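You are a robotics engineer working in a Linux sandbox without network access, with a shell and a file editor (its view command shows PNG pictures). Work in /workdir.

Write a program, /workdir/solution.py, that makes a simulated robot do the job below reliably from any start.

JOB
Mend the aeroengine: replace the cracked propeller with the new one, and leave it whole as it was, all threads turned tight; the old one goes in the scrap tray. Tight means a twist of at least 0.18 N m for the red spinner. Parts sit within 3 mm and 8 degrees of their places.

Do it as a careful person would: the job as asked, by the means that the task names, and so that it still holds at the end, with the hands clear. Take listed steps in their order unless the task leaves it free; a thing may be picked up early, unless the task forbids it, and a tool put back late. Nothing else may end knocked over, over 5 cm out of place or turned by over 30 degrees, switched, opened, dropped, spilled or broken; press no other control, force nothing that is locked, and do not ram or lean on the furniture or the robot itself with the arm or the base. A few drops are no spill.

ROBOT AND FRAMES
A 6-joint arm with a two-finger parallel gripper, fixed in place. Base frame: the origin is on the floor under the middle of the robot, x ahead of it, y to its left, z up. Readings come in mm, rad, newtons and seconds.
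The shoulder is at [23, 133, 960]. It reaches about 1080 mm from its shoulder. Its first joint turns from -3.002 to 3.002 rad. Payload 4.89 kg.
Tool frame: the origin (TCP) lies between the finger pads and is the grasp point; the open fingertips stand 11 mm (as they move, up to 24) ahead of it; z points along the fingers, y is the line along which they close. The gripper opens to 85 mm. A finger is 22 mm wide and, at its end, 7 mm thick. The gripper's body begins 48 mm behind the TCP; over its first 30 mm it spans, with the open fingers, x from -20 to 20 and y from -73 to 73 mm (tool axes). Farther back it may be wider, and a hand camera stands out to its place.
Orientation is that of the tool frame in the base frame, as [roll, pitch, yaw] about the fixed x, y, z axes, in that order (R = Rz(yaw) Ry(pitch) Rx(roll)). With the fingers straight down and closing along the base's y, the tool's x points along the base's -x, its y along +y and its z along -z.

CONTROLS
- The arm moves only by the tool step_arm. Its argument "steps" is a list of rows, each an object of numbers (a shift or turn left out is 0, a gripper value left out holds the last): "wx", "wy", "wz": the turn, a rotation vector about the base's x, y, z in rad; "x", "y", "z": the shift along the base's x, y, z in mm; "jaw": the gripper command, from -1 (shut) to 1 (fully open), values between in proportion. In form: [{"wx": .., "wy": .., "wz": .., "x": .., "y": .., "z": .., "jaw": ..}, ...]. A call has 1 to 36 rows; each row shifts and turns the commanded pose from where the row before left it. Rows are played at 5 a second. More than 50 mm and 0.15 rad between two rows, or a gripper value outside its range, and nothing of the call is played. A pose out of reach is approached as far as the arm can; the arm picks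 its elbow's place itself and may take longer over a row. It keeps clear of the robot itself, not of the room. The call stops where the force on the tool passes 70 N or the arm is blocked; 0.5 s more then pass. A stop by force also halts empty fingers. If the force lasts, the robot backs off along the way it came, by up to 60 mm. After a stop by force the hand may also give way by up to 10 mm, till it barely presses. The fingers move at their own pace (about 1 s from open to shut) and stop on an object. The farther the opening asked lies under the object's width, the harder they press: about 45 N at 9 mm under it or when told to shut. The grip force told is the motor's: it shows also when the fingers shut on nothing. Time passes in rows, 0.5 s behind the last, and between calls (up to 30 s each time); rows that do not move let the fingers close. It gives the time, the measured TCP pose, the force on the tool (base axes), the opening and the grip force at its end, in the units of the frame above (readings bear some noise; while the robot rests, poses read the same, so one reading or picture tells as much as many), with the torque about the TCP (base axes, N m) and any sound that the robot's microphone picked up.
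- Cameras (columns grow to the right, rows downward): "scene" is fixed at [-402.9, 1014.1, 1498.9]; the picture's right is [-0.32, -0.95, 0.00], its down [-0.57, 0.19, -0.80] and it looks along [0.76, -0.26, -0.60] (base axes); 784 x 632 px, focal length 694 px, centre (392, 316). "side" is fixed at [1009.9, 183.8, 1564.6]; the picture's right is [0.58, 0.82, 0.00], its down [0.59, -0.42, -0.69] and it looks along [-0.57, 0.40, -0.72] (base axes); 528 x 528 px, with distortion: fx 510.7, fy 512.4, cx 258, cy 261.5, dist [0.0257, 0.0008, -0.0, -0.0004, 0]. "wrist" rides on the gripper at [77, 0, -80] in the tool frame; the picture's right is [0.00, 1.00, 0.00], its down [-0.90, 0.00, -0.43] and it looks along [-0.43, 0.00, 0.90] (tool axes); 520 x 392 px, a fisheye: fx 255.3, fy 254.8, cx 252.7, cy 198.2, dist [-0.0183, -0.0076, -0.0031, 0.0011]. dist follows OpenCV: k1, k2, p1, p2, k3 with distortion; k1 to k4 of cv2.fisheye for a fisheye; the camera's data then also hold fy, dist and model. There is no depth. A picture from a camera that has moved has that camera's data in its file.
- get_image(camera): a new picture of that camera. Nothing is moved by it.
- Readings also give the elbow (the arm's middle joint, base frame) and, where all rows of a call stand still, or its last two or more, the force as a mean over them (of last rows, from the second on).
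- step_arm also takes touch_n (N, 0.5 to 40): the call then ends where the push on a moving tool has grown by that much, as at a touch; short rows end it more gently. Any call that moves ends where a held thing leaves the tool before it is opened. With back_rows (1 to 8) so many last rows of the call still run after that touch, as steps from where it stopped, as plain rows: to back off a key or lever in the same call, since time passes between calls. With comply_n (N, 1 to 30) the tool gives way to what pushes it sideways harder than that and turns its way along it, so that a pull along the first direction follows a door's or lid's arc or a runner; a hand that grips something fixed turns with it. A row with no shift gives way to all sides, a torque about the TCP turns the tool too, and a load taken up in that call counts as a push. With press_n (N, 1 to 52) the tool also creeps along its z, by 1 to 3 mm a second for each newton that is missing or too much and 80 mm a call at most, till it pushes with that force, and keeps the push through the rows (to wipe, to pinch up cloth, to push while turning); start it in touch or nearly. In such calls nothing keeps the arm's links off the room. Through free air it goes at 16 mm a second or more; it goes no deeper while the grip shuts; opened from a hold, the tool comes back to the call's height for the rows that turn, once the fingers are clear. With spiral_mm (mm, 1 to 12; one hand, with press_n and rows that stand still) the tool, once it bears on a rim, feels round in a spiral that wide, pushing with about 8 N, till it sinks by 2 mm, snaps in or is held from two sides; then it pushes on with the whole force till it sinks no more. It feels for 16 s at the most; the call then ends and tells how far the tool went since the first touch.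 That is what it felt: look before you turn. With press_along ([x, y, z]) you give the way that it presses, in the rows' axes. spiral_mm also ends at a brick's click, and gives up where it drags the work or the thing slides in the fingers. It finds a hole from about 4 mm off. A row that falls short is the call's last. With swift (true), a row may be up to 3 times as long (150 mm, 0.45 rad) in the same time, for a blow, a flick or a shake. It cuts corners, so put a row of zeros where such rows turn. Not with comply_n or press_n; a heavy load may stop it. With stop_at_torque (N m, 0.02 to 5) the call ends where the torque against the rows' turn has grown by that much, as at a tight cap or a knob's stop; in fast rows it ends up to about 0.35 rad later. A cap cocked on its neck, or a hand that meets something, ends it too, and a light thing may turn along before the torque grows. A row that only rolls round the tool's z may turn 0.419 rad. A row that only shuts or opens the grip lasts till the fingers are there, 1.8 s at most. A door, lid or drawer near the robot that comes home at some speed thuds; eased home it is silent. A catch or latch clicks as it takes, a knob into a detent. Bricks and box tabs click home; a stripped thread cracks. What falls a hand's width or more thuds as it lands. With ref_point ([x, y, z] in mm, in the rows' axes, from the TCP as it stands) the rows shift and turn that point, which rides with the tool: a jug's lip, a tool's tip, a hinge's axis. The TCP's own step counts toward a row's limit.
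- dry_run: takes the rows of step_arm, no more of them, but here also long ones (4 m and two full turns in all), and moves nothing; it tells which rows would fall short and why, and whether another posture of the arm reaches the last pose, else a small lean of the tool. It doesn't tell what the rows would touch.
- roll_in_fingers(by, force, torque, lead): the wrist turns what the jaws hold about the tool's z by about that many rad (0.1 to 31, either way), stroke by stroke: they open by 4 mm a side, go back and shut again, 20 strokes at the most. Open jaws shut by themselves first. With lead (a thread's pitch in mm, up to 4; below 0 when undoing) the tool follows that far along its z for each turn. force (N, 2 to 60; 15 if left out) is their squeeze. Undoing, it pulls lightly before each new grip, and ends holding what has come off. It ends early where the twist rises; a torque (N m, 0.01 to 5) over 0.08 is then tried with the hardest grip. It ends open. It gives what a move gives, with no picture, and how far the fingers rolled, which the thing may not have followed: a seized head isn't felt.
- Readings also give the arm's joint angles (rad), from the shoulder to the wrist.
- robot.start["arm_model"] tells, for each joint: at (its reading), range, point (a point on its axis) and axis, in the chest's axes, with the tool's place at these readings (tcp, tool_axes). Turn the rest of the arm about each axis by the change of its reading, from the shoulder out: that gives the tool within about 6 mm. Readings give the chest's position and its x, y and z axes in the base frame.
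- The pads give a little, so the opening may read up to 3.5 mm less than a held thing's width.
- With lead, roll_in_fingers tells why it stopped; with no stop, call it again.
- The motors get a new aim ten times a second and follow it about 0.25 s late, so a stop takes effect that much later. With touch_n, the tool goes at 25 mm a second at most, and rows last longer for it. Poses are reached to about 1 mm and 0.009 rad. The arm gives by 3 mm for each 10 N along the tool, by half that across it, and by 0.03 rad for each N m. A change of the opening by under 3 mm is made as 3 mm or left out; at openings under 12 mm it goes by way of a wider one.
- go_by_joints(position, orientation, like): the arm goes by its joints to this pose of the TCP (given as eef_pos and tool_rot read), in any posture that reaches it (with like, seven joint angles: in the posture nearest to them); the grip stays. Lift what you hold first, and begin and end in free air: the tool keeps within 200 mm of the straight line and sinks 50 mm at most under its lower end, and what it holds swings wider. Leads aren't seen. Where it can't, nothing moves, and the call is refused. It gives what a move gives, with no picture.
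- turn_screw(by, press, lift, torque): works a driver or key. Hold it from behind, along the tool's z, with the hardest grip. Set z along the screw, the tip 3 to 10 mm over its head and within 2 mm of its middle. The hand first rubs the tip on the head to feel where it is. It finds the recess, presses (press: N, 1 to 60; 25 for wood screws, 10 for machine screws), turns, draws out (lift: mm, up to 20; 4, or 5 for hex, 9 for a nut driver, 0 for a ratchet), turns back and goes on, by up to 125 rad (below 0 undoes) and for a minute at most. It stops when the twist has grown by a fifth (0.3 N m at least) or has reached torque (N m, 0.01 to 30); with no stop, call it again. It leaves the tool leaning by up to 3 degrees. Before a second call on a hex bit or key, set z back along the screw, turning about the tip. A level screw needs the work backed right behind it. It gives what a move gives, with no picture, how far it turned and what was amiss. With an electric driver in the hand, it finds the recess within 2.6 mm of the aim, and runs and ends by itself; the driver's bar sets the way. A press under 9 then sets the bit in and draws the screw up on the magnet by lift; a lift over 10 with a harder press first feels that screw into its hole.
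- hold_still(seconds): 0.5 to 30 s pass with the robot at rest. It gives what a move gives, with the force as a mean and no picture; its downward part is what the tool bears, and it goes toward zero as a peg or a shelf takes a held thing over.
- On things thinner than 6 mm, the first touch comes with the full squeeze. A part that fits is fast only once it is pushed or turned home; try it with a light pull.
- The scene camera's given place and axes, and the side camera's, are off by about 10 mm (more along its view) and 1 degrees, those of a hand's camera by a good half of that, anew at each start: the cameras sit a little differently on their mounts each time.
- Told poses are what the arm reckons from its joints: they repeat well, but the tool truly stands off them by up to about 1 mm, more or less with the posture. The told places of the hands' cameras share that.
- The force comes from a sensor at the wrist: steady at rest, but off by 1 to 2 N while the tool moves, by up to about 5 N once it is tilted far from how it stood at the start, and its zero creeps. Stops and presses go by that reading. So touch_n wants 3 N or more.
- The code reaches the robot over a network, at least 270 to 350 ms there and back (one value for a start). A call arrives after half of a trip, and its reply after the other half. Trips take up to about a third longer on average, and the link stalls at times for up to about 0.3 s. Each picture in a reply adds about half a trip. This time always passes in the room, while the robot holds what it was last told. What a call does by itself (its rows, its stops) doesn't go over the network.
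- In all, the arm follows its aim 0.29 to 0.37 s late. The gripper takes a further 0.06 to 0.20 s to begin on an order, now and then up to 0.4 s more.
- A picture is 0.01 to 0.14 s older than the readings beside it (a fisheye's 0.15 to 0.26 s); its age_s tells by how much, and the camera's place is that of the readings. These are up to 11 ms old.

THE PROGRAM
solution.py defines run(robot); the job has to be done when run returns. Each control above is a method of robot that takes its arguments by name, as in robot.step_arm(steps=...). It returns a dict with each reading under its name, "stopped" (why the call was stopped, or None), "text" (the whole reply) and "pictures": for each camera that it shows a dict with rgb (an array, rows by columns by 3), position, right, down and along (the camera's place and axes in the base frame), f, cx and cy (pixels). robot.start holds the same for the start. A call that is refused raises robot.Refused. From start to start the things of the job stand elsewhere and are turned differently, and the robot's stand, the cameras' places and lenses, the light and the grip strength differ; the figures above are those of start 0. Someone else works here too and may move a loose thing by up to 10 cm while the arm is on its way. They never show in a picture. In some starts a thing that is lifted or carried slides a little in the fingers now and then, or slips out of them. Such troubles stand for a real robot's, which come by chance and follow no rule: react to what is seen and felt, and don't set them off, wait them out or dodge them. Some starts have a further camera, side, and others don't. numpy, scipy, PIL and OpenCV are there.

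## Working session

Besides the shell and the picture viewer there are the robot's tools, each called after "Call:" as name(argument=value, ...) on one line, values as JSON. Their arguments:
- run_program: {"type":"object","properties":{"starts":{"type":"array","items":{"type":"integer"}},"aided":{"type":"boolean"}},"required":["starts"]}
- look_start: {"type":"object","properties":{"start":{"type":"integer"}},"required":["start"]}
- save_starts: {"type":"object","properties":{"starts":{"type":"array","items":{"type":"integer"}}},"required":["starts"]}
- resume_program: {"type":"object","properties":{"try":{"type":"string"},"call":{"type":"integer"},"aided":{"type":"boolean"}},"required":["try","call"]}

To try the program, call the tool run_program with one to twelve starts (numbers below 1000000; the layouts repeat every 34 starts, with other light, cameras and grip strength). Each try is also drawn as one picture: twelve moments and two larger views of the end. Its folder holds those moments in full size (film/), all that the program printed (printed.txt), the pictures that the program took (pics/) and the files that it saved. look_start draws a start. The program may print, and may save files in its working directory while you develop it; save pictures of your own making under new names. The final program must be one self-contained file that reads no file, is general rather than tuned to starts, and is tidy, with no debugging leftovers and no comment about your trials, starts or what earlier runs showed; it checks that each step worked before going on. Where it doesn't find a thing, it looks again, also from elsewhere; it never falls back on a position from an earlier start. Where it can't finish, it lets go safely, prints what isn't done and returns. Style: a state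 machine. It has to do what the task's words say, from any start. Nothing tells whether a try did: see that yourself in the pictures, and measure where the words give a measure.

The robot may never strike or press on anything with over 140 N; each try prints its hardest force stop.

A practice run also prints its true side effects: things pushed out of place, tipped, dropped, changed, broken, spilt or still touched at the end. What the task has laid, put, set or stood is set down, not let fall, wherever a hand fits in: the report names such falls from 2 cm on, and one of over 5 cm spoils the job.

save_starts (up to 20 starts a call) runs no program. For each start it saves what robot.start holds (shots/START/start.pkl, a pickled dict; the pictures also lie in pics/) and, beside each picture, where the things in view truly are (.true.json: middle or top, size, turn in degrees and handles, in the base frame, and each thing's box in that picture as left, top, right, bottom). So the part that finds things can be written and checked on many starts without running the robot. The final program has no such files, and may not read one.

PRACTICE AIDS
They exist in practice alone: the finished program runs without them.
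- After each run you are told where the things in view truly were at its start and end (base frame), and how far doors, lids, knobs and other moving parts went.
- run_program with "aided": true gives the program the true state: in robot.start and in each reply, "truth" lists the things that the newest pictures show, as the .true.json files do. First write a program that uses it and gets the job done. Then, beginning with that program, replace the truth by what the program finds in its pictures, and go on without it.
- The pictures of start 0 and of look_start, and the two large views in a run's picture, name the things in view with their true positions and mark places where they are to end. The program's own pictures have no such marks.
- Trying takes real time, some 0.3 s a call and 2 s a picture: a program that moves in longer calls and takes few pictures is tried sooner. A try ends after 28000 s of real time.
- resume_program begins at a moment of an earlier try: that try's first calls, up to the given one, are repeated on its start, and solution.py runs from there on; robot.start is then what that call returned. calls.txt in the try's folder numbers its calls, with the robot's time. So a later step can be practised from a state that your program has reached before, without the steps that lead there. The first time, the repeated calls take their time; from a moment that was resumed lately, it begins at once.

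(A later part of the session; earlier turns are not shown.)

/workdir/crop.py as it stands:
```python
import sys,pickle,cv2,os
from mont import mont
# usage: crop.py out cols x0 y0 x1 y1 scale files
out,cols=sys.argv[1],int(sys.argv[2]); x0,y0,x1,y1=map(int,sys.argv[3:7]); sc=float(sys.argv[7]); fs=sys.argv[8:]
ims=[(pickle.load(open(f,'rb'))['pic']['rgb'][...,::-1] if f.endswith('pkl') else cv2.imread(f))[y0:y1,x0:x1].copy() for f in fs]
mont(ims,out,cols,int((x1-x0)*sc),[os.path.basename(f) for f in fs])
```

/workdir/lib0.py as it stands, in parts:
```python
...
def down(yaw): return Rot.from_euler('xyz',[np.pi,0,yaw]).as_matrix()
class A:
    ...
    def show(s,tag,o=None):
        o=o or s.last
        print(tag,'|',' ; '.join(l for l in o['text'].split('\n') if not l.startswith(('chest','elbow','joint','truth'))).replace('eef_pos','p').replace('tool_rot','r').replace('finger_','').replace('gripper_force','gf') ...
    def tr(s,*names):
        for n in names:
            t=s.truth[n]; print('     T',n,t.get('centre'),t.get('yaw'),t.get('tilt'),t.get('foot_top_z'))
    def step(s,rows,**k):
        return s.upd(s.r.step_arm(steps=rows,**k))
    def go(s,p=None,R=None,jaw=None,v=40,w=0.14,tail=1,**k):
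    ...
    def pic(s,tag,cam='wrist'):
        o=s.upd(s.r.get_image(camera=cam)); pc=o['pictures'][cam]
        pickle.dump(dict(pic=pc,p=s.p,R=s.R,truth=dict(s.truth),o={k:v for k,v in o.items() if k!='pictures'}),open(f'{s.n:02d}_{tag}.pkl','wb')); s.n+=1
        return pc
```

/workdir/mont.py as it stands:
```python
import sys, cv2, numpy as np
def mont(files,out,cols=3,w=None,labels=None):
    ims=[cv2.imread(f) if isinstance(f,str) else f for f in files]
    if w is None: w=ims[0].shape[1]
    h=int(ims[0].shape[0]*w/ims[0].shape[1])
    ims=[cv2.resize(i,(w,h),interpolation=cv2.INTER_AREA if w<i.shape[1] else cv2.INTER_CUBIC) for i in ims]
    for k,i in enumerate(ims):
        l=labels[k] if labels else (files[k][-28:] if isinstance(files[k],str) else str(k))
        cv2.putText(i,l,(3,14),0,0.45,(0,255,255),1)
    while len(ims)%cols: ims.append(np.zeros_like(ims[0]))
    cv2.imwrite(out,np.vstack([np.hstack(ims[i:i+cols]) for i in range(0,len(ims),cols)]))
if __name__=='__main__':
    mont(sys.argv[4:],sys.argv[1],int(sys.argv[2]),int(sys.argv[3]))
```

```bash
cd /workdir; cat runs/007_start0/printed.txt | cut -c1-330; cat > exp.py <<'E'
def run(robot):
    a=A(robot)
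    a.go(a.p+[0,0,-2.5]); a.step([{'jaw':-1}]); a.show('grip')
    for i in range(30):
        a.step([{'wz':-0.06},{'x':0},{'x':0}]); o=a.last
        print(i,o['tool_rot'][2],o['moment'],o['force'],o.get('sound'),o['stopped'])
        if i%5==4: a.pic('t'); a.tr('red spinner','model aeroengine')
E
cat lib0.py exp.py > solution.py
```

```text
at 325.7 [578.5 693.7 940.8] [3.14, -0.005, 2.827] [0.8, 0.3, 0.3] None {}
 touch 328.5 [578.3 694.5 925.6] [3.14, -0.005, 2.827] [0.7, 0.4, 0.9] stopped in row 9: the force on the tool changed by as much as was asked; the commanded pose now lies on the row's line, as far along as the tool got {'stopped in row 9': "the force on the tool changed by as much as was asked; the commanded pose now lies on th
 spiral 333.4 [577.7 694.4 902.7] [-3.13, 0.003, 2.827] [0.7, 0.9, 0.7] stopped in row 3: it sank and bears again, or is held from two sides; the commanded pose is now the measured one {'the tool went since the first touch': [-0.6, -0.2, -22.8], 'stopped in row 3': 'it sank and bears again, or is held from two sides; the command
     T new propeller [578.0, 694.0, 884.0] 162.0 0 [877.0, 891.0]
     T model aeroengine [578.0, 695.0, 850.0] -18.0 0 [789.0, 911.0]
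at 337.4 [579.9 694.5 940.8] [-3.138, 0.002, 2.827] [0.9, 0.3, 0.5] None {}
 touch 339.3 [579.6 694.3 936.6] [-3.138, 0.002, 2.827] [0.8, 0.7, 1.2] stopped in row 5: the force on the tool changed by as much as was asked; the commanded pose now lies on the row's line, as far along as the tool got {'stopped in row 5': "the force on the tool changed by as much as was asked; the commanded pose now lies on t
 spiral 346.6 [578.3 694.3 925.6] [-3.138, -0.009, 2.828] [0.3, 0.7, 1.7] stopped in row 3: it sank and bears again, or is held from two sides; the commanded pose is now the measured one {'the tool went since the first touch': [-1.3, -0.1, -11.0], 'stopped in row 3': 'it sank and bears again, or is held from two sides; the comma
 spiral 350.5 [577.8 694.2 902.5] [-3.133, 0.004, 2.826] [0.1, 0.3, 1.4] stopped in row 3: it sank and bears again, or is held from two sides; the commanded pose is now the measured one {'the tool went since the first touch': [-0.5, 0.0, -22.9], 'stopped in row 3': 'it sank and bears again, or is held from two sides; the command
     T new propeller [578.0, 694.0, 884.0] 162.0 0 [877.0, 891.0]
     T model aeroengine [578.0, 695.0, 850.0] -18.0 0 [789.0, 911.0]
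at 354.6 [578.3 691.  941. ] [3.138, 0.0, 2.827] [0.4, 0.4, 0.3] None {}
 touch 356.3 [577.7 691.1 936.6] [3.138, 0.0, 2.827] [0.8, 0.5, 0.5] stopped in row 4: the force on the tool changed by as much as was asked; the commanded pose now lies on the row's line, as far along as the tool got {'stopped in row 4': "the force on the tool changed by as much as was asked; the commanded pose now lies on the 
 spiral 363.1 [577.8 694.3 902.7] [-3.135, 0.003, 2.827] [0.8, 0.9, 1.4] stopped in row 3: it sank and bears again, or is held from two sides; the commanded pose is now the measured one {'the tool went since the first touch': [0.1, 3.0, -33.8], 'stopped in row 3': 'it sank and bears again, or is held from two sides; the commande
     T new propeller [578.0, 694.0, 884.0] 162.0 0 [877.0, 891.0]
     T model aeroengine [578.0, 695.0, 850.0] -18.0 0 [789.0, 911.0]
at 367.1 [575.1 695.8 940.7] [-3.136, 0.007, 2.826] [0.8, -0.2, 0.2] None {}
 touch 368.9 [575.  695.7 936.7] [-3.136, 0.005, 2.826] [0.7, 0.3, 1.5] stopped in row 5: the force on the tool changed by as much as was asked; the commanded pose now lies on the row's line, as far along as the tool got {'stopped in row 5': "the force on the tool changed by as much as was asked; the commanded pose now lies on t
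 spiral 374.9 [578.  693.2 925.6] [3.14, -0.002, 2.826] [0.6, 0.5, 1.4] stopped in row 3: it sank and bears again, or is held from two sides; the commanded pose is now the measured one {'the tool went since the first touch': [3.2, -2.2, -10.9], 'stopped in row 3': 'it sank and bears again, or is held from two sides; the commande
 spiral 380.8 [577.4 694.6 902.9] [-3.135, 0.004, 2.826] [1.3, 0.7, 1.3] stopped in row 3: it sank and bears again, or is held from two sides; the commanded pose is now the measured one {'the tool went since the first touch': [-0.8, 1.3, -22.9], 'stopped in row 3': 'it sank and bears again, or is held from two sides; the command
     T new propeller [578.0, 694.0, 884.0] 162.0 0 [877.0, 891.0]
     T model aeroengine [578.0, 695.0, 850.0] -18.0 0 [789.0, 911.0]
at 384.7 [577.6 694.2 941.7] [3.136, 0.005, 2.978] [1.2, 0.1, 0.0] None {}
 touch 388.7 [577.9 694.  909.7] [3.136, 0.005, 2.976] [0.5, 0.5, 1.1] stopped in row 16: the force on the tool changed by as much as was asked; the commanded pose now lies on the row's line, as far along as the tool got {'stopped in row 16': "the force on the tool changed by as much as was asked; the commanded pose now lies on 
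 spiral 396.0 [578.1 694.3 908.5] [-3.133, 0.007, 2.904] [-0.8, -1.1, 2.7] stopped in row 3: it sank and bears again, or is held from two sides; the commanded pose is now the measured one {'the tool went since the first touch': [0.5, 0.7, -1.1], 'stopped in row 3': 'it sank and bears again, or is held from two sides; the command
 spiral 402.6 [577.4 693.9 903.1] [3.126, 0.002, 2.854] [0.6, 0.9, 1.6] stopped in row 3: it sank and bears again, or is held from two sides; the commanded pose is now the measured one {'the tool went since the first touch': [-0.6, -0.6, -5.4], 'stopped in row 3': 'it sank and bears again, or is held from two sides; the commande
     T new propeller [578.0, 694.0, 884.0] 163.0 1 [877.0, 892.0]
     T model aeroengine [578.0, 695.0, 850.0] -18.0 0 [789.0, 911.0]
```

Call:
resume_program(try="006_start0", call=203, aided=true)

```text
start 0: the program ran to its end; ended at 659 s after 38 calls; force stops 0; side effects: re spinner is still touched; picture: runs/008_start0/film.png
truly, at the start (base frame, mm): model aeroengine middle [578.0, 696.0, 850.0], turned -18.0 degrees; new propeller middle [414.0, 789.0, 796.0], turned -167.0 degrees; hub plate middle [578.0, 694.0, 895.0], turned -18.0 degrees; red spinner middle [578.0, 694.0, 918.0], turned -18.0 degrees; cracked propeller middle [578.0, 694.0, 884.0], turned -18.0 degrees; scrap tray top [795.0, 507.0, 793.0], turned -45.0 degrees
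truly, at the end (base frame, mm): model aeroengine middle [579.0, 694.0, 850.0], turned -43.0 degrees; new propeller middle [578.0, 693.0, 884.0], turned 136.0 degrees; hub plate middle [578.0, 693.0, 895.0], turned -49.0 degrees; red spinner middle [578.0, 693.0, 918.0], turned -76.0 degrees; cracked propeller middle [795.0, 507.0, 800.0], turned 45.0 degrees; scrap tray top [795.0, 507.0, 793.0], turned -45.0 degrees; teal project board middle [639.0, 662.0, 784.0], turned -45.0 degrees; steel parts dish middle [742.0, 877.0, 801.0], turned -45.0 degrees; timer dial middle [643.0, 948.0, 828.0], turned to 0.0 degrees (shut 0.0, open 355.0); kitchen timer middle [643.0, 948.0, 797.0], turned -45.0 degrees; pencil middle [831.0, 795.0, 784.0], turned 43.0 degrees; scrap tray middle [795.0, 507.0, 801.0], turned -45.0 degrees; black computer mouse middle [600.0, 1068.0, 801.0], turned -42.0 degrees; right mouse button middle [630.0, 1075.0, 810.0], turned to -0.0 degrees (shut 0.0, open 2.0); left mouse button middle [603.0, 1098.0, 810.0], turned to -0.0 degrees (shut 0.0, open 2.0); magnifying glass middle [955.0, 742.0, 789.0], turned 25.0 degrees
truly, parts that move: timer dial turns from 0 (shut) to 355 (open) degrees: 0 at the start, 0 to 0 on the way, 0 at the end; right mouse button turns from 0 (shut) to 2 (open) degrees: -0 at the start, -0 to -0 on the way, -0 at the end; scroll wheel turns from 0 (shut) to 360 (open) degrees: 0 at the start, 0 to 0 on the way, 0 at the end; left mouse button turns from 0 (shut) to 2 (open) degrees: -0 at the start, -0 to -0 on the way, -0 at the end
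ment: [-0.07, 0.11, 0.0] ; gap: 29.1 ; gf: 45.0
0 -2.401 [-0.11, 0.13, 0.13] [0.9, 0.9, 0.9] None None
1 -2.454 [-0.07, 0.15, 0.15] [1.0, 0.5, 0.8] None None
2 -2.511 [-0.13, 0.1, 0.23] [1.0, 1.1, 1.3] None None
3 -2.574 [-0.14, 0.06, 0.24] [0.9, 0.6, 0.7] None None
4 -2.634 [-0.14, 0.25, 0.34] [-0.1, 2.0, 1.2] None None
     T red spinner [577.0, 694.0, 918.0] -38.0 0 [900.0, 935.0]
     T model aeroengine [578.0, 695.0, 850.0] -19.0 0 [789.0, 911.0]
5 -2.691 [0.02, 0.32, 0.18] [1.1, 2.0, 0.7] None None
6 -2.749 [0.0, 0.4, 0.16] [2.7, 2.8, 0.6] None None
7 -2.811 [-0.23, 0.14, 0.41] [1.3, 3.1, 0.4] None None
8 -2.864 [-0.25, -0.08, 0.57] [0.7, 0.2, 0.7] None None
9 -2.925 [-0.12, 0.03, 0.51] [0.4, 1.4, 0.9] None None
     T red spinner [578.0, 693.0, 918.0] -53.0 0 [900.0, 935.0]
     T model aeroengine [578.0, 695.0, 850.0] -23.0 0 [789.0, 911.0]
10 -2.986 [-0.13, 0.14, 0.52] [0.6, 0.6, 1.4] None None
11 -3.047 [-0.24, 0.11, 0.57] [1.0, 0.3, 1.0] None None
12 -3.109 [-0.24, -0.04, 0.5] [0.5, 1.4, 0.9] None None
13 3.117 [-0.13, -0.03, 0.53] [0.4, 2.6, 0.9] None None
14 3.054 [-0.2, 0.16, 0.49] [0.6, 0.9, 1.1] None None
     T red spinner [578.0, 693.0, 918.0] -55.0 0 [900.0, 935.0]
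     T model aeroengine [579.0, 695.0, 850.0] -24.0 0 [789.0, 911.0]
15 2.998 [-0.14, 0.08, 0.43] [0.1, 0.4, 1.0] None None
16 2.932 [-0.11, 0.01, 0.36] [1.0, 1.2, 0.7] None None
17 2.873 [-0.19, 0.03, 0.32] [-0.1, 0.8, 1.3] None None
18 2.812 [-0.09, 0.07, 0.26] [0.6, 1.3, 0.8] None None
19 2.747 [-0.09, 0.16, 0.16] [1.1, 1.2, 0.6] None None
     T red spinner [578.0, 693.0, 918.0] -56.0 0 [900.0, 935.0]
     T model aeroengine [579.0, 695.0, 850.0] -24.0 0 [789.0, 911.0]
20 2.683 [-0.2, 0.04, 0.15] [1.0, 0.9, 0.9] None None
21 2.623 [0.0, 0.16, 0.21] [0.1, 0.6, 0.5] None None
22 2.571 [-0.18, 0.04, 0.37] [0.9, -0.1, 0.6] None None
23 2.508 [-0.14, 0.18, 0.15] [1.0, -3.8, 1.0] None None
24 2.453 [-0.24, 0.15, 0.3] [-1.7, -0.4, 0.7] None None
     T red spinner [578.0, 692.0, 918.0] -62.0 0 [900.0, 935.0]
     T model aeroengine [578.0, 694.0, 850.0] -30.0 0 [789.0, 911.0]
25 2.386 [-0.14, -0.1, 0.17] [1.1, 2.7, 0.8] None None
26 2.332 [-0.23, 0.19, 0.32] [0.8, 0.1, 0.5] None None
27 2.269 [-0.17, 0.02, 0.41] [-0.4, 0.0, 0.4] None None
28 2.211 [-0.14, -0.02, 0.24] [1.5, 0.4, 0.9] None None
29 2.15 [-0.26, 0.14, 0.33] [-0.6, -0.6, 0.7] None None
     T red spinner [578.0, 693.0, 918.0] -76.0 0 [900.0, 935.0]
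     T model aeroengine [579.0, 694.0, 850.0] -43.0 0 [789.0, 911.0]
```

```bash
cd /workdir; cat > exp.py <<'E'
def reach(p,R):
    a=R[:,2]; W=np.array(p)-a*241.9; d=W[:2]-[60,0]; t=np.arctan2(d[1],d[0])-np.arcsin(134/np.hypot(*d))
    n=np.array([-np.sin(t),np.cos(t),0]); e=np.cross(a,n); e/=np.linalg.norm(e)
    return 817-np.linalg.norm(W-100*e-134*n-[60,0,960])
def run(robot):
    a=A(robot)
    U=np.array([.7071,-.7071]);V=np.array([.7071,.7071]); t=a.truth['scrap tray']; M=np.array(t.get('top',t.get('centre'))[:2])-220*U
    Y=np.pi+0.785
    def fit(q,z,R):
        q=np.array(q)
        while reach([*q,z],R)<8: q=q-5*V
        return [*q,z]
    p=fit(M-50*V,1060,down(Y)); a.go(p,down(Y),tail=2); a.pic('A')
    p=fit(M-50*V-130*U,1000,down(Y)); a.go(p,down(Y),tail=2); a.pic('B')
    R=down(Y+1.57); p=fit(M-50*V-150*U,985,R); a.go(p,R,tail=2); a.pic('C')
E
cat lib0.py exp.py > solution.py
```

```text
(no output)
```

Call:
run_program(starts=[4,19,28,32,31,26,8,2,11,15,22,30], aided=true)

```text
start 4: the program ran to its end; ended at 10 s after 6 calls; force stops 0; side effects: none; picture: runs/009_start4/film.png
truly, at the start (base frame, mm): model aeroengine middle [522.0, 535.0, 850.0], turned -7.0 degrees; new propeller middle [299.0, 743.0, 794.0], turned 43.0 degrees; hub plate middle [521.0, 533.0, 895.0], turned -7.0 degrees; red spinner middle [521.0, 533.0, 918.0], turned -7.0 degrees; cracked propeller middle [521.0, 533.0, 884.0], turned -7.0 degrees; scrap tray top [672.0, 407.0, 793.0], turned -45.0 degrees; teal project board middle [517.0, 563.0, 784.0], turned -45.0 degrees
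truly, at the end (base frame, mm): model aeroengine middle [522.0, 535.0, 850.0], turned -7.0 degrees; new propeller middle [299.0, 743.0, 794.0], turned 43.0 degrees; hub plate middle [521.0, 533.0, 895.0], turned -7.0 degrees; red spinner middle [521.0, 533.0, 918.0], turned -7.0 degrees; cracked propeller middle [521.0, 533.0, 884.0], turned -7.0 degrees; scrap tray top [672.0, 407.0, 793.0], turned -45.0 degrees; teal project board middle [517.0, 563.0, 784.0], turned -45.0 degrees; timer dial middle [537.0, 841.0, 828.0], turned to 0.0 degrees (shut 0.0, open 355.0); kitchen timer middle [537.0, 841.0, 797.0], turned -45.0 degrees; steel parts dish middle [636.0, 771.0, 801.0], turned -45.0 degrees; black computer mouse middle [494.0, 962.0, 801.0], turned -42.0 degrees; pencil middle [725.0, 689.0, 784.0], turned 43.0 degrees; right mouse button middle [524.0, 969.0, 810.0], turned to -0.0 degrees (shut 0.0, open 2.0); left mouse button middle [497.0, 992.0, 810.0], turned to -0.0 degrees (shut 0.0, open 2.0); scrap tray middle [672.0, 407.0, 801.0], turned -45.0 degrees; scroll wheel middle [516.0, 986.0, 802.0], turned to 0.0 degrees (shut 0.0, open 360.0)
truly, parts that move: timer dial turns from 0 (shut) to 355 (open) degrees: 0 at the start, 0 to 0 on the way, 0 at the end; right mouse button turns from 0 (shut) to 2 (open) degrees: -0 at the start, -0 to -0 on the way, -0 at the end; left mouse button turns from 0 (shut) to 2 (open) degrees: -0 at the start, -0 to -0 on the way, -0 at the end; scroll wheel turns from 0 (shut) to 360 (open) degrees: 0 at the start, 0 to 0 on the way, 0 at the end

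start 19: the program ran to its end; ended at 12 s after 6 calls; force stops 0; side effects: none; picture: runs/009_start19/film.png
truly, at the start (base frame, mm): model aeroengine middle [644.0, 611.0, 850.0], turned -97.0 degrees; new propeller middle [453.0, 747.0, 793.0], turned -138.0 degrees; hub plate middle [643.0, 611.0, 895.0], turned -97.0 degrees; red spinner middle [643.0, 611.0, 918.0], turned -97.0 degrees; cracked propeller middle [643.0, 611.0, 884.0], turned -97.0 degrees; scrap tray top [823.0, 406.0, 793.0], turned -46.0 degrees
truly, at the end (base frame, mm): model aeroengine middle [644.0, 611.0, 850.0], turned -97.0 degrees; new propeller middle [453.0, 747.0, 793.0], turned -138.0 degrees; hub plate middle [643.0, 611.0, 895.0], turned -97.0 degrees; red spinner middle [643.0, 611.0, 918.0], turned -97.0 degrees; cracked propeller middle [643.0, 611.0, 884.0], turned -97.0 degrees; scrap tray top [823.0, 406.0, 793.0], turned -46.0 degrees; teal project board middle [670.0, 564.0, 784.0], turned -46.0 degrees; timer dial middle [678.0, 842.0, 828.0], turned to 0.0 degrees (shut 0.0, open 355.0); kitchen timer middle [678.0, 842.0, 797.0], turned -45.0 degrees; steel parts dish middle [778.0, 771.0, 801.0], turned -45.0 degrees; black computer mouse middle [635.0, 963.0, 801.0], turned -42.0 degrees; pencil middle [866.0, 690.0, 784.0], turned 43.0 degrees; right mouse button middle [665.0, 970.0, 810.0], turned to -0.0 degrees (shut 0.0, open 2.0); aeroengine leaflet middle [293.0, 954.0, 913.0], turned -47.0 degrees; left mouse button middle [638.0, 992.0, 810.0], turned to -0.0 degrees (shut 0.0, open 2.0); scrap tray middle [823.0, 406.0, 801.0], turned -46.0 degrees
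truly, parts that move: timer dial turns from 0 (shut) to 355 (open) degrees: 0 at the start, 0 to 0 on the way, 0 at the end; right mouse button turns from 0 (shut) to 2 (open) degrees: -0 at the start, -0 to -0 on the way, -0 at the end; left mouse button turns from 0 (shut) to 2 (open) degrees: -0 at the start, -0 to -0 on the way, -0 at the end

start 28: the program ran to its end; ended at 11 s after 6 calls; force stops 0; side effects: none; picture: runs/009_start28/film.png
truly, at the start (base frame, mm): model aeroengine middle [434.0, 696.0, 850.0], turned -85.0 degrees; new propeller middle [374.0, 910.0, 792.0], turned 44.0 degrees; hub plate middle [432.0, 696.0, 895.0], turned -85.0 degrees; red spinner middle [432.0, 696.0, 918.0], turned -85.0 degrees; cracked propeller middle [432.0, 696.0, 884.0], turned -85.0 degrees; scrap tray top [667.0, 490.0, 793.0], turned -46.0 degrees
truly, at the end (base frame, mm): model aeroengine middle [434.0, 696.0, 850.0], turned -85.0 degrees; new propeller middle [374.0, 910.0, 792.0], turned 44.0 degrees; hub plate middle [432.0, 696.0, 895.0], turned -85.0 degrees; red spinner middle [432.0, 696.0, 918.0], turned -85.0 degrees; cracked propeller middle [432.0, 696.0, 884.0], turned -85.0 degrees; scrap tray top [667.0, 490.0, 793.0], turned -46.0 degrees; teal project board middle [514.0, 648.0, 784.0], turned -46.0 degrees; timer dial middle [537.0, 912.0, 828.0], turned to 0.0 degrees (shut 0.0, open 355.0); kitchen timer middle [537.0, 912.0, 797.0], turned -45.0 degrees; steel parts dish middle [636.0, 841.0, 801.0], turned -45.0 degrees; black computer mouse middle [494.0, 1033.0, 801.0], turned -42.0 degrees; right mouse button middle [524.0, 1040.0, 810.0], turned to -0.0 degrees (shut 0.0, open 2.0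); pencil middle [725.0, 760.0, 784.0], turned 43.0 degrees; left mouse button middle [497.0, 1063.0, 810.0], turned to -0.0 degrees (shut 0.0, open 2.0); scrap tray middle [667.0, 490.0, 801.0], turned -46.0 degrees; aeroengine leaflet middle [100.0, 1053.0, 913.0], turned -42.0 degrees
truly, parts that move: timer dial turns from 0 (shut) to 355 (open) degrees: 0 at the start, 0 to 0 on the way, 0 at the end; right mouse button turns from 0 (shut) to 2 (open) degrees: -0 at the start, -0 to -0 on the way, -0 at the end; left mouse button turns from 0 (shut) to 2 (open) degrees: -0 at the start, -0 to -0 on the way, -0 at the end

start 32: the program ran to its end; ended at 11 s after 6 calls; force stops 0; side effects: none; picture: runs/009_start32/film.png
truly, at the start (base frame, mm): model aeroengine middle [419.0, 661.0, 850.0], turned -10.0 degrees; new propeller middle [296.0, 811.0, 794.0], turned -137.0 degrees; hub plate middle [419.0, 660.0, 895.0], turned -10.0 degrees; red spinner middle [419.0, 660.0, 918.0], turned -10.0 degrees; cracked propeller middle [419.0, 660.0, 884.0], turned -10.0 degrees; scrap tray top [649.0, 454.0, 793.0], turned -43.0 degrees
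truly, at the end (base frame, mm): model aeroengine middle [419.0, 661.0, 850.0], turned -10.0 degrees; new propeller middle [296.0, 811.0, 794.0], turned -137.0 degrees; hub plate middle [419.0, 660.0, 895.0], turned -10.0 degrees; red spinner middle [419.0, 660.0, 918.0], turned -10.0 degrees; cracked propeller middle [419.0, 660.0, 884.0], turned -10.0 degrees; scrap tray top [649.0, 454.0, 793.0], turned -43.0 degrees; teal project board middle [487.0, 604.0, 784.0], turned -43.0 degrees; timer dial middle [502.0, 877.0, 828.0], turned to 0.0 degrees (shut 0.0, open 355.0); kitchen timer middle [502.0, 877.0, 797.0], turned -45.0 degrees; steel parts dish middle [601.0, 806.0, 801.0], turned -45.0 degrees; black computer mouse middle [459.0, 998.0, 801.0], turned -42.0 degrees; pencil middle [689.0, 725.0, 784.0], turned 43.0 degrees; right mouse button middle [489.0, 1005.0, 810.0], turned to -0.0 degrees (shut 0.0, open 2.0); left mouse button middle [462.0, 1027.0, 810.0], turned to -0.0 degrees (shut 0.0, open 2.0); scroll wheel middle [480.0, 1021.0, 802.0], turned to 0.0 degrees (shut 0.0, open 360.0); scrap tray middle [649.0, 454.0, 801.0], turned -43.0 degrees
truly, parts that move: timer dial turns from 0 (shut) to 355 (open) degrees: 0 at the start, 0 to 0 on the way, 0 at the end; right mouse button turns from 0 (shut) to 2 (open) degrees: -0 at the start, -0 to -0 on the way, -0 at the end; left mouse button turns from 0 (shut) to 2 (open) degrees: -0 at the start, -0 to -0 on the way, -0 at the end; scroll wheel turns from 0 (shut) to 360 (open) degrees: 0 at the start, 0 to 0 on the way, 0 at the end

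start 31: the program ran to its end; ended at 11 s after 6 calls; force stops 0; side effects: none; picture: runs/009_start31/film.png
truly, at the start (base frame, mm): model aeroengine middle [575.0, 702.0, 850.0], turned -41.0 degrees; new propeller middle [493.0, 886.0, 796.0], turned 40.0 degrees; hub plate middle [574.0, 701.0, 895.0], turned -41.0 degrees; red spinner middle [574.0, 701.0, 918.0], turned -41.0 degrees; cracked propeller middle [574.0, 701.0, 884.0], turned -41.0 degrees; scrap tray top [743.0, 574.0, 793.0], turned -44.0 degrees
truly, at the end (base frame, mm): model aeroengine middle [575.0, 702.0, 850.0], turned -41.0 degrees; new propeller middle [493.0, 886.0, 796.0], turned 40.0 degrees; hub plate middle [574.0, 701.0, 895.0], turned -41.0 degrees; red spinner middle [574.0, 701.0, 918.0], turned -41.0 degrees; cracked propeller middle [574.0, 701.0, 884.0], turned -41.0 degrees; scrap tray top [743.0, 574.0, 793.0], turned -44.0 degrees; teal project board middle [586.0, 728.0, 784.0], turned -44.0 degrees; timer dial middle [608.0, 983.0, 828.0], turned to 0.0 degrees (shut 0.0, open 355.0); kitchen timer middle [608.0, 983.0, 797.0], turned -45.0 degrees; steel parts dish middle [707.0, 912.0, 801.0], turned -45.0 degrees; black computer mouse middle [565.0, 1104.0, 801.0], turned -42.0 degrees; right mouse button middle [595.0, 1111.0, 810.0], turned to -0.0 degrees (shut 0.0, open 2.0); aeroengine leaflet middle [189.0, 1085.0, 913.0], turned -43.0 degrees; left mouse button middle [568.0, 1133.0, 810.0], turned to -0.0 degrees (shut 0.0, open 2.0); pencil middle [795.0, 831.0, 784.0], turned 43.0 degrees; scrap tray middle [743.0, 574.0, 801.0], turned -44.0 degrees
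truly, parts that move: timer dial turns from 0 (shut) to 355 (open) degrees: 0 at the start, 0 to 0 on the way, 0 at the end; right mouse button turns from 0 (shut) to 2 (open) degrees: -0 at the start, -0 to -0 on the way, -0 at the end; left mouse button turns from 0 (shut) to 2 (open) degrees: -0 at the start, -0 to -0 on the way, -0 at the end

start 26: the program ran to its end; ended at 10 s after 6 calls; force stops 0; side effects: none; picture: runs/009_start26/film.png
truly, at the start (base frame, mm): model aeroengine middle [580.0, 688.0, 850.0], turned -58.0 degrees; new propeller middle [468.0, 873.0, 796.0], turned 1.0 degrees; hub plate middle [579.0, 687.0, 895.0], turned -58.0 degrees; red spinner middle [579.0, 687.0, 918.0], turned -58.0 degrees; cracked propeller middle [579.0, 687.0, 884.0], turned -58.0 degrees; scrap tray top [776.0, 534.0, 793.0], turned -44.0 degrees
truly, at the end (base frame, mm): model aeroengine middle [580.0, 688.0, 850.0], turned -58.0 degrees; new propeller middle [468.0, 873.0, 796.0], turned 1.0 degrees; hub plate middle [579.0, 687.0, 895.0], turned -58.0 degrees; red spinner middle [579.0, 687.0, 918.0], turned -58.0 degrees; cracked propeller middle [579.0, 687.0, 884.0], turned -58.0 degrees; scrap tray top [776.0, 534.0, 793.0], turned -44.0 degrees; teal project board middle [618.0, 686.0, 784.0], turned -44.0 degrees; timer dial middle [643.0, 948.0, 828.0], turned to 0.0 degrees (shut 0.0, open 355.0); kitchen timer middle [643.0, 948.0, 797.0], turned -45.0 degrees; steel parts dish middle [742.0, 877.0, 801.0], turned -45.0 degrees; black computer mouse middle [600.0, 1068.0, 801.0], turned -42.0 degrees; right mouse button middle [630.0, 1075.0, 810.0], turned to -0.0 degrees (shut 0.0, open 2.0);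 left mouse button middle [603.0, 1098.0, 810.0], turned to -0.0 degrees (shut 0.0, open 2.0); pencil middle [831.0, 795.0, 784.0], turned 43.0 degrees; scroll wheel middle [622.0, 1092.0, 802.0], turned to 0.0 degrees (shut 0.0, open 360.0); scrap tray middle [776.0, 534.0, 801.0], turned -44.0 degrees
truly, parts that move: timer dial turns from 0 (shut) to 355 (open) degrees: 0 at the start, 0 to 0 on the way, 0 at the end; right mouse button turns from 0 (shut) to 2 (open) degrees: -0 at the start, -0 to -0 on the way, -0 at the end; left mouse button turns from 0 (shut) to 2 (open) degrees: -0 at the start, -0 to -0 on the way, -0 at the end; scroll wheel turns from 0 (shut) to 360 (open) degrees: 0 at the start, 0 to 0 on the way, 0 at the end

start 8: the program ran to its end; ended at 10 s after 6 calls; force stops 0; side effects: none; picture: runs/009_start8/film.png
truly, at the start (base frame, mm): model aeroengine middle [510.0, 694.0, 850.0], turned -29.0 degrees; new propeller middle [314.0, 807.0, 796.0], turned -136.0 degrees; hub plate middle [509.0, 692.0, 895.0], turned -29.0 degrees; red spinner middle [509.0, 692.0, 918.0], turned -29.0 degrees; cracked propeller middle [509.0, 692.0, 884.0], turned -29.0 degrees; scrap tray top [670.0, 505.0, 793.0], turned -45.0 degrees; scrap tray middle [670.0, 505.0, 801.0], turned -45.0 degrees; teal project board middle [514.0, 660.0, 784.0], turned -45.0 degrees
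truly, at the end (base frame, mm): model aeroengine middle [510.0, 694.0, 850.0], turned -29.0 degrees; new propeller middle [314.0, 807.0, 796.0], turned -136.0 degrees; hub plate middle [509.0, 692.0, 895.0], turned -29.0 degrees; red spinner middle [509.0, 692.0, 918.0], turned -29.0 degrees; cracked propeller middle [509.0, 692.0, 884.0], turned -29.0 degrees; scrap tray top [670.0, 505.0, 793.0], turned -45.0 degrees; teal project board middle [514.0, 660.0, 784.0], turned -45.0 degrees; timer dial middle [537.0, 912.0, 828.0], turned to 0.0 degrees (shut 0.0, open 355.0); kitchen timer middle [537.0, 912.0, 797.0], turned -45.0 degrees; steel parts dish middle [636.0, 841.0, 801.0], turned -45.0 degrees; black computer mouse middle [494.0, 1033.0, 801.0], turned -42.0 degrees; right mouse button middle [524.0, 1040.0, 810.0], turned to -0.0 degrees (shut 0.0, open 2.0); left mouse button middle [497.0, 1063.0, 810.0], turned to -0.0 degrees (shut 0.0, open 2.0); aeroengine leaflet middle [116.0, 1009.0, 913.0], turned -46.0 degrees; scroll wheel middle [516.0, 1057.0, 802.0], turned to 0.0 degrees (shut 0.0, open 360.0); pencil middle [725.0, 760.0, 784.0], turned 43.0 degrees
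truly, parts that move: timer dial turns from 0 (shut) to 355 (open) degrees: 0 at the start, 0 to 0 on the way, 0 at the end; right mouse button turns from 0 (shut) to 2 (open) degrees: -0 at the start, -0 to -0 on the way, -0 at the end; left mouse button turns from 0 (shut) to 2 (open) degrees: -0 at the start, -0 to -0 on the way, -0 at the end; scroll wheel turns from 0 (shut) to 360 (open) degrees: 0 at the start, 0 to 0 on the way, 0 at the end

start 2: the program ran to its end; ended at 12 s after 6 calls; force stops 0; side effects: none; picture: runs/009_start2/film.png
truly, at the start (base frame, mm): model aeroengine middle [630.0, 605.0, 850.0], turned 2.0 degrees; new propeller middle [377.0, 778.0, 796.0], turned 30.0 degrees; hub plate middle [630.0, 604.0, 895.0], turned 2.0 degrees; red spinner middle [630.0, 604.0, 918.0], turned 2.0 degrees; cracked propeller middle [630.0, 604.0, 884.0], turned 2.0 degrees; scrap tray top [760.0, 492.0, 793.0], turned -42.0 degrees
truly, at the end (base frame, mm): model aeroengine middle [630.0, 605.0, 850.0], turned 2.0 degrees; new propeller middle [377.0, 778.0, 796.0], turned 30.0 degrees; hub plate middle [630.0, 604.0, 895.0], turned 2.0 degrees; red spinner middle [630.0, 604.0, 918.0], turned 2.0 degrees; cracked propeller middle [630.0, 604.0, 884.0], turned 2.0 degrees; scrap tray top [760.0, 492.0, 793.0], turned -42.0 degrees; teal project board middle [597.0, 639.0, 784.0], turned -42.0 degrees; timer dial middle [608.0, 912.0, 828.0], turned to 0.0 degrees (shut 0.0, open 355.0); kitchen timer middle [608.0, 912.0, 797.0], turned -45.0 degrees; steel parts dish middle [707.0, 842.0, 801.0], turned -45.0 degrees; black computer mouse middle [565.0, 1033.0, 801.0], turned -42.0 degrees; pencil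 middle [795.0, 760.0, 784.0], turned 43.0 degrees; right mouse button middle [594.0, 1040.0, 810.0], turned to -0.0 degrees (shut 0.0, open 2.0); left mouse button middle [568.0, 1063.0, 810.0], turned to -0.0 degrees (shut 0.0, open 2.0); scroll wheel middle [586.0, 1057.0, 802.0], turned to 0.0 degrees (shut 0.0, open 360.0); aeroengine leaflet middle [211.0, 1015.0, 913.0], turned -47.0 degrees
truly, parts that move: timer dial turns from 0 (shut) to 355 (open) degrees: 0 at the start, 0 to 0 on the way, 0 at the end; right mouse button turns from 0 (shut) to 2 (open) degrees: -0 at the start, -0 to -0 on the way, -0 at the end; left mouse button turns from 0 (shut) to 2 (open) degrees: -0 at the start, -0 to -0 on the way, -0 at the end; scroll wheel turns from 0 (shut) to 360 (open) degrees: 0 at the start, 0 to 0 on the way, 0 at the end

start 11: the program ran to its end; ended at 11 s after 6 calls; force stops 0; side effects: none; picture: runs/009_start11/film.png
truly, at the start (base frame, mm): model aeroengine middle [590.0, 530.0, 850.0], turned -63.0 degrees; new propeller middle [345.0, 744.0, 796.0], turned -129.0 degrees; hub plate middle [589.0, 529.0, 895.0], turned -63.0 degrees; red spinner middle [589.0, 529.0, 918.0], turned -63.0 degrees; cracked propeller middle [589.0, 529.0, 884.0], turned -63.0 degrees; scrap tray top [687.0, 407.0, 793.0], turned -45.0 degrees
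truly, at the end (base frame, mm): model aeroengine middle [590.0, 530.0, 850.0], turned -63.0 degrees; new propeller middle [345.0, 744.0, 796.0], turned -129.0 degrees; hub plate middle [589.0, 529.0, 895.0], turned -63.0 degrees; red spinner middle [589.0, 529.0, 918.0], turned -63.0 degrees; cracked propeller middle [589.0, 529.0, 884.0], turned -63.0 degrees; scrap tray top [687.0, 407.0, 793.0], turned -45.0 degrees; teal project board middle [532.0, 564.0, 784.0], turned -45.0 degrees; timer dial middle [573.0, 806.0, 828.0], turned to 0.0 degrees (shut 0.0, open 355.0); kitchen timer middle [573.0, 806.0, 797.0], turned -45.0 degrees; steel parts dish middle [672.0, 735.0, 801.0], turned -45.0 degrees; black computer mouse middle [530.0, 927.0, 801.0], turned -42.0 degrees; right mouse button middle [559.0, 934.0, 810.0], turned to -0.0 degrees (shut 0.0, open 2.0); left mouse button middle [533.0, 956.0, 810.0], turned to -0.0 degrees (shut 0.0, open 2.0); scroll wheel middle [551.0, 951.0, 802.0], turned to 0.0 degrees (shut 0.0, open 360.0); pencil middle [760.0, 654.0, 784.0], turned 43.0 degrees; scrap tray middle [687.0, 407.0, 801.0], turned -45.0 degrees
truly, parts that move: timer dial turns from 0 (shut) to 355 (open) degrees: 0 at the start, 0 to 0 on the way, 0 at the end; right mouse button turns from 0 (shut) to 2 (open) degrees: -0 at the start, -0 to -0 on the way, -0 at the end; left mouse button turns from 0 (shut) to 2 (open) degrees: -0 at the start, -0 to -0 on the way, -0 at the end; scroll wheel turns from 0 (shut) to 360 (open) degrees: 0 at the start, 0 to 0 on the way, 0 at the end

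start 15: the program ran to its end; ended at 10 s after 6 calls; force stops 0; side effects: none; picture: runs/009_start15/film.png
truly, at the start (base frame, mm): model aeroengine middle [724.0, 587.0, 850.0], turned -54.0 degrees; new propeller middle [469.0, 747.0, 796.0], turned -132.0 degrees; hub plate middle [723.0, 586.0, 895.0], turned -54.0 degrees; red spinner middle [723.0, 586.0, 918.0], turned -54.0 degrees; cracked propeller middle [723.0, 586.0, 884.0], turned -54.0 degrees; scrap tray top [830.0, 467.0, 793.0], turned -45.0 degrees
truly, at the end (base frame, mm): model aeroengine middle [724.0, 587.0, 850.0], turned -54.0 degrees; new propeller middle [469.0, 747.0, 796.0], turned -132.0 degrees; hub plate middle [723.0, 586.0, 895.0], turned -54.0 degrees; red spinner middle [723.0, 586.0, 918.0], turned -54.0 degrees; cracked propeller middle [723.0, 586.0, 884.0], turned -54.0 degrees; scrap tray top [830.0, 467.0, 793.0], turned -45.0 degrees; teal project board middle [674.0, 622.0, 784.0], turned -45.0 degrees; timer dial middle [714.0, 877.0, 828.0], turned to 0.0 degrees (shut 0.0, open 355.0); kitchen timer middle [714.0, 877.0, 797.0], turned -45.0 degrees; steel parts dish middle [813.0, 806.0, 801.0], turned -45.0 degrees; black computer mouse middle [671.0, 998.0, 801.0], turned -42.0 degrees; aeroengine leaflet middle [315.0, 989.0, 913.0], turned -47.0 degrees; right mouse button middle [701.0, 1005.0, 810.0], turned to -0.0 degrees (shut 0.0, open 2.0); left mouse button middle [674.0, 1027.0, 810.0], turned to -0.0 degrees (shut 0.0, open 2.0); scroll wheel middle [692.0, 1021.0, 802.0], turned to 0.0 degrees (shut 0.0, open 360.0); pencil middle [902.0, 725.0, 784.0], turned 43.0 degrees
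truly, parts that move: timer dial turns from 0 (shut) to 355 (open) degrees: 0 at the start, 0 to 0 on the way, 0 at the end; right mouse button turns from 0 (shut) to 2 (open) degrees: -0 at the start, -0 to -0 on the way, -0 at the end; left mouse button turns from 0 (shut) to 2 (open) degrees: -0 at the start, -0 to -0 on the way, -0 at the end; scroll wheel turns from 0 (shut) to 360 (open) degrees: 0 at the start, 0 to 0 on the way, 0 at the end

start 22: the program ran to its end; ended at 11 s after 6 calls; force stops 0; side effects: none; picture: runs/009_start22/film.png
truly, at the start (base frame, mm): model aeroengine middle [666.0, 631.0, 850.0], turned -57.0 degrees; new propeller middle [594.0, 750.0, 796.0], turned 48.0 degrees; hub plate middle [665.0, 631.0, 895.0], turned -57.0 degrees; red spinner middle [665.0, 631.0, 918.0], turned -57.0 degrees; cracked propeller middle [665.0, 631.0, 884.0], turned -57.0 degrees; scrap tray top [821.0, 459.0, 793.0], turned -45.0 degrees
truly, at the end (base frame, mm): model aeroengine middle [666.0, 631.0, 850.0], turned -57.0 degrees; new propeller middle [594.0, 750.0, 796.0], turned 48.0 degrees; hub plate middle [665.0, 631.0, 895.0], turned -57.0 degrees; red spinner middle [665.0, 631.0, 918.0], turned -57.0 degrees; cracked propeller middle [665.0, 631.0, 884.0], turned -57.0 degrees; scrap tray top [821.0, 459.0, 793.0], turned -45.0 degrees; teal project board middle [666.0, 615.0, 784.0], turned -45.0 degrees; timer dial middle [714.0, 877.0, 828.0], turned to 0.0 degrees (shut 0.0, open 355.0); kitchen timer middle [714.0, 877.0, 797.0], turned -45.0 degrees; steel parts dish middle [813.0, 806.0, 801.0], turned -45.0 degrees; aeroengine leaflet middle [317.0, 984.0, 913.0], turned -47.0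 degrees; black computer mouse middle [671.0, 998.0, 801.0], turned -42.0 degrees; right mouse button middle [701.0, 1005.0, 810.0], turned to -0.0 degrees (shut 0.0, open 2.0); left mouse button middle [674.0, 1027.0, 810.0], turned to -0.0 degrees (shut 0.0, open 2.0); scrap tray middle [821.0, 459.0, 801.0], turned -45.0 degrees; scroll wheel middle [692.0, 1021.0, 802.0], turned to 0.0 degrees (shut 0.0, open 360.0)
truly, parts that move: timer dial turns from 0 (shut) to 355 (open) degrees: 0 at the start, 0 to 0 on the way, 0 at the end; right mouse button turns from 0 (shut) to 2 (open) degrees: -0 at the start, -0 to -0 on the way, -0 at the end; left mouse button turns from 0 (shut) to 2 (open) degrees: -0 at the start, -0 to -0 on the way, -0 at the end; scroll wheel turns from 0 (shut) to 360 (open) degrees: 0 at the start, 0 to 0 on the way, 0 at the end

start 30: the program ran to its end; ended at 10 s after 6 calls; force stops 0; side effects: none; picture: runs/009_start30/film.png
truly, at the start (base frame, mm): model aeroengine middle [481.0, 576.0, 850.0], turned -82.0 degrees; new propeller middle [320.0, 692.0, 796.0], turned 27.0 degrees; hub plate middle [480.0, 576.0, 895.0], turned -82.0 degrees; red spinner middle [480.0, 576.0, 918.0], turned -82.0 degrees; cracked propeller middle [480.0, 576.0, 884.0], turned -82.0 degrees; scrap tray top [704.0, 392.0, 793.0], turned -45.0 degrees
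truly, at the end (base frame, mm): model aeroengine middle [481.0, 576.0, 850.0], turned -82.0 degrees; new propeller middle [320.0, 692.0, 796.0], turned 27.0 degrees; hub plate middle [480.0, 576.0, 895.0], turned -82.0 degrees; red spinner middle [480.0, 576.0, 918.0], turned -82.0 degrees; cracked propeller middle [480.0, 576.0, 884.0], turned -82.0 degrees; scrap tray top [704.0, 392.0, 793.0], turned -45.0 degrees; teal project board middle [548.0, 548.0, 784.0], turned -45.0 degrees; timer dial middle [573.0, 806.0, 828.0], turned to 0.0 degrees (shut 0.0, open 355.0); kitchen timer middle [573.0, 806.0, 797.0], turned -45.0 degrees; steel parts dish middle [672.0, 735.0, 801.0], turned -45.0 degrees; black computer mouse middle [530.0, 927.0, 801.0], turned -42.0 degrees; right mouse button middle [559.0, 934.0, 810.0], turned to -0.0 degrees (shut 0.0, open 2.0); left mouse button middle [533.0, 956.0, 810.0], turned to -0.0 degrees (shut 0.0, open 2.0); pencil middle [760.0, 654.0, 784.0], turned 43.0 degrees; scrap tray middle [704.0, 392.0, 801.0], turned -45.0 degrees; aeroengine leaflet middle [137.0, 931.0, 913.0], turned -41.0 degrees
truly, parts that move: timer dial turns from 0 (shut) to 355 (open) degrees: 0 at the start, 0 to 0 on the way, 0 at the end; right mouse button turns from 0 (shut) to 2 (open) degrees: -0 at the start, -0 to -0 on the way, -0 at the end; left mouse button turns from 0 (shut) to 2 (open) degrees: -0 at the start, -0 to -0 on the way, -0 at the end
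```

```bash
cd /workdir; python3 crop.py v/a.png 4 0 0 520 392 0.92 runs/009_start{4,19,28,32,31,26}/0[12]*.pkl; python3 - <<'E'
import pickle,glob,numpy as np
U=np.array([.7071,-.7071]);V=np.array([.7071,.7071])
for f in sorted(glob.glob('runs/009*/02*.pkl')):
    t=pickle.load(open(f,'rb'))['truth']
    L=t.get('aeroengine leaflet'); m=t['teal project board']; p=t['new propeller']; e=t['red spinner']
    if not L: continue
    y=np.radians(L['yaw']); u=np.array([np.cos(y),np.sin(y)]); v=np.array([-u[1],u[0]])
    rel=lambda q:(np.round((np.array(q['centre'][:2])-L['centre'][:2])@u-210),np.round((np.array(q['centre'][:2])-L['centre'][:2])@v))
    print(f[5:17],L['yaw'],'mat end',rel(m)[0]-275,rel(m)[1],m['yaw'],'prop',*rel(p),p['yaw'],p['tilt'],'eng',*rel(e))
E
```

```text
009_start11/ -43.0 mat end 70.0 -24.0 -45.0 prop 86.0 -20.0 -129.0 0 eng 411.0 -10.0
009_start15/ -47.0 mat end 28.0 12.0 -45.0 prop 72.0 -52.0 -132.0 0 eng 363.0 24.0
009_start19/ -47.0 mat end 57.0 10.0 -46.0 prop 51.0 -24.0 -138.0 30 eng 280.0 22.0
009_start2/0 -47.0 mat end 53.0 26.0 -42.0 prop 77.0 -40.0 30.0 0 eng 376.0 26.0
009_start22/ -47.0 mat end 23.0 4.0 -45.0 prop 150.0 43.0 48.0 0 eng 286.0 14.0
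009_start28/ -42.0 mat end 94.0 -24.0 -46.0 prop 89.0 77.0 44.0 25 eng 276.0 -43.0
009_start30/ -41.0 mat end 76.0 -19.0 -45.0 prop 85.0 -60.0 27.0 0 eng 282.0 -43.0
009_start31/ -43.0 mat end 49.0 10.0 -44.0 prop 148.0 62.0 40.0 0 eng 333.0 -18.0
009_start8/0 -46.0 mat end 43.0 44.0 -45.0 prop 73.0 2.0 -136.0 0 eng 291.0 62.0
```

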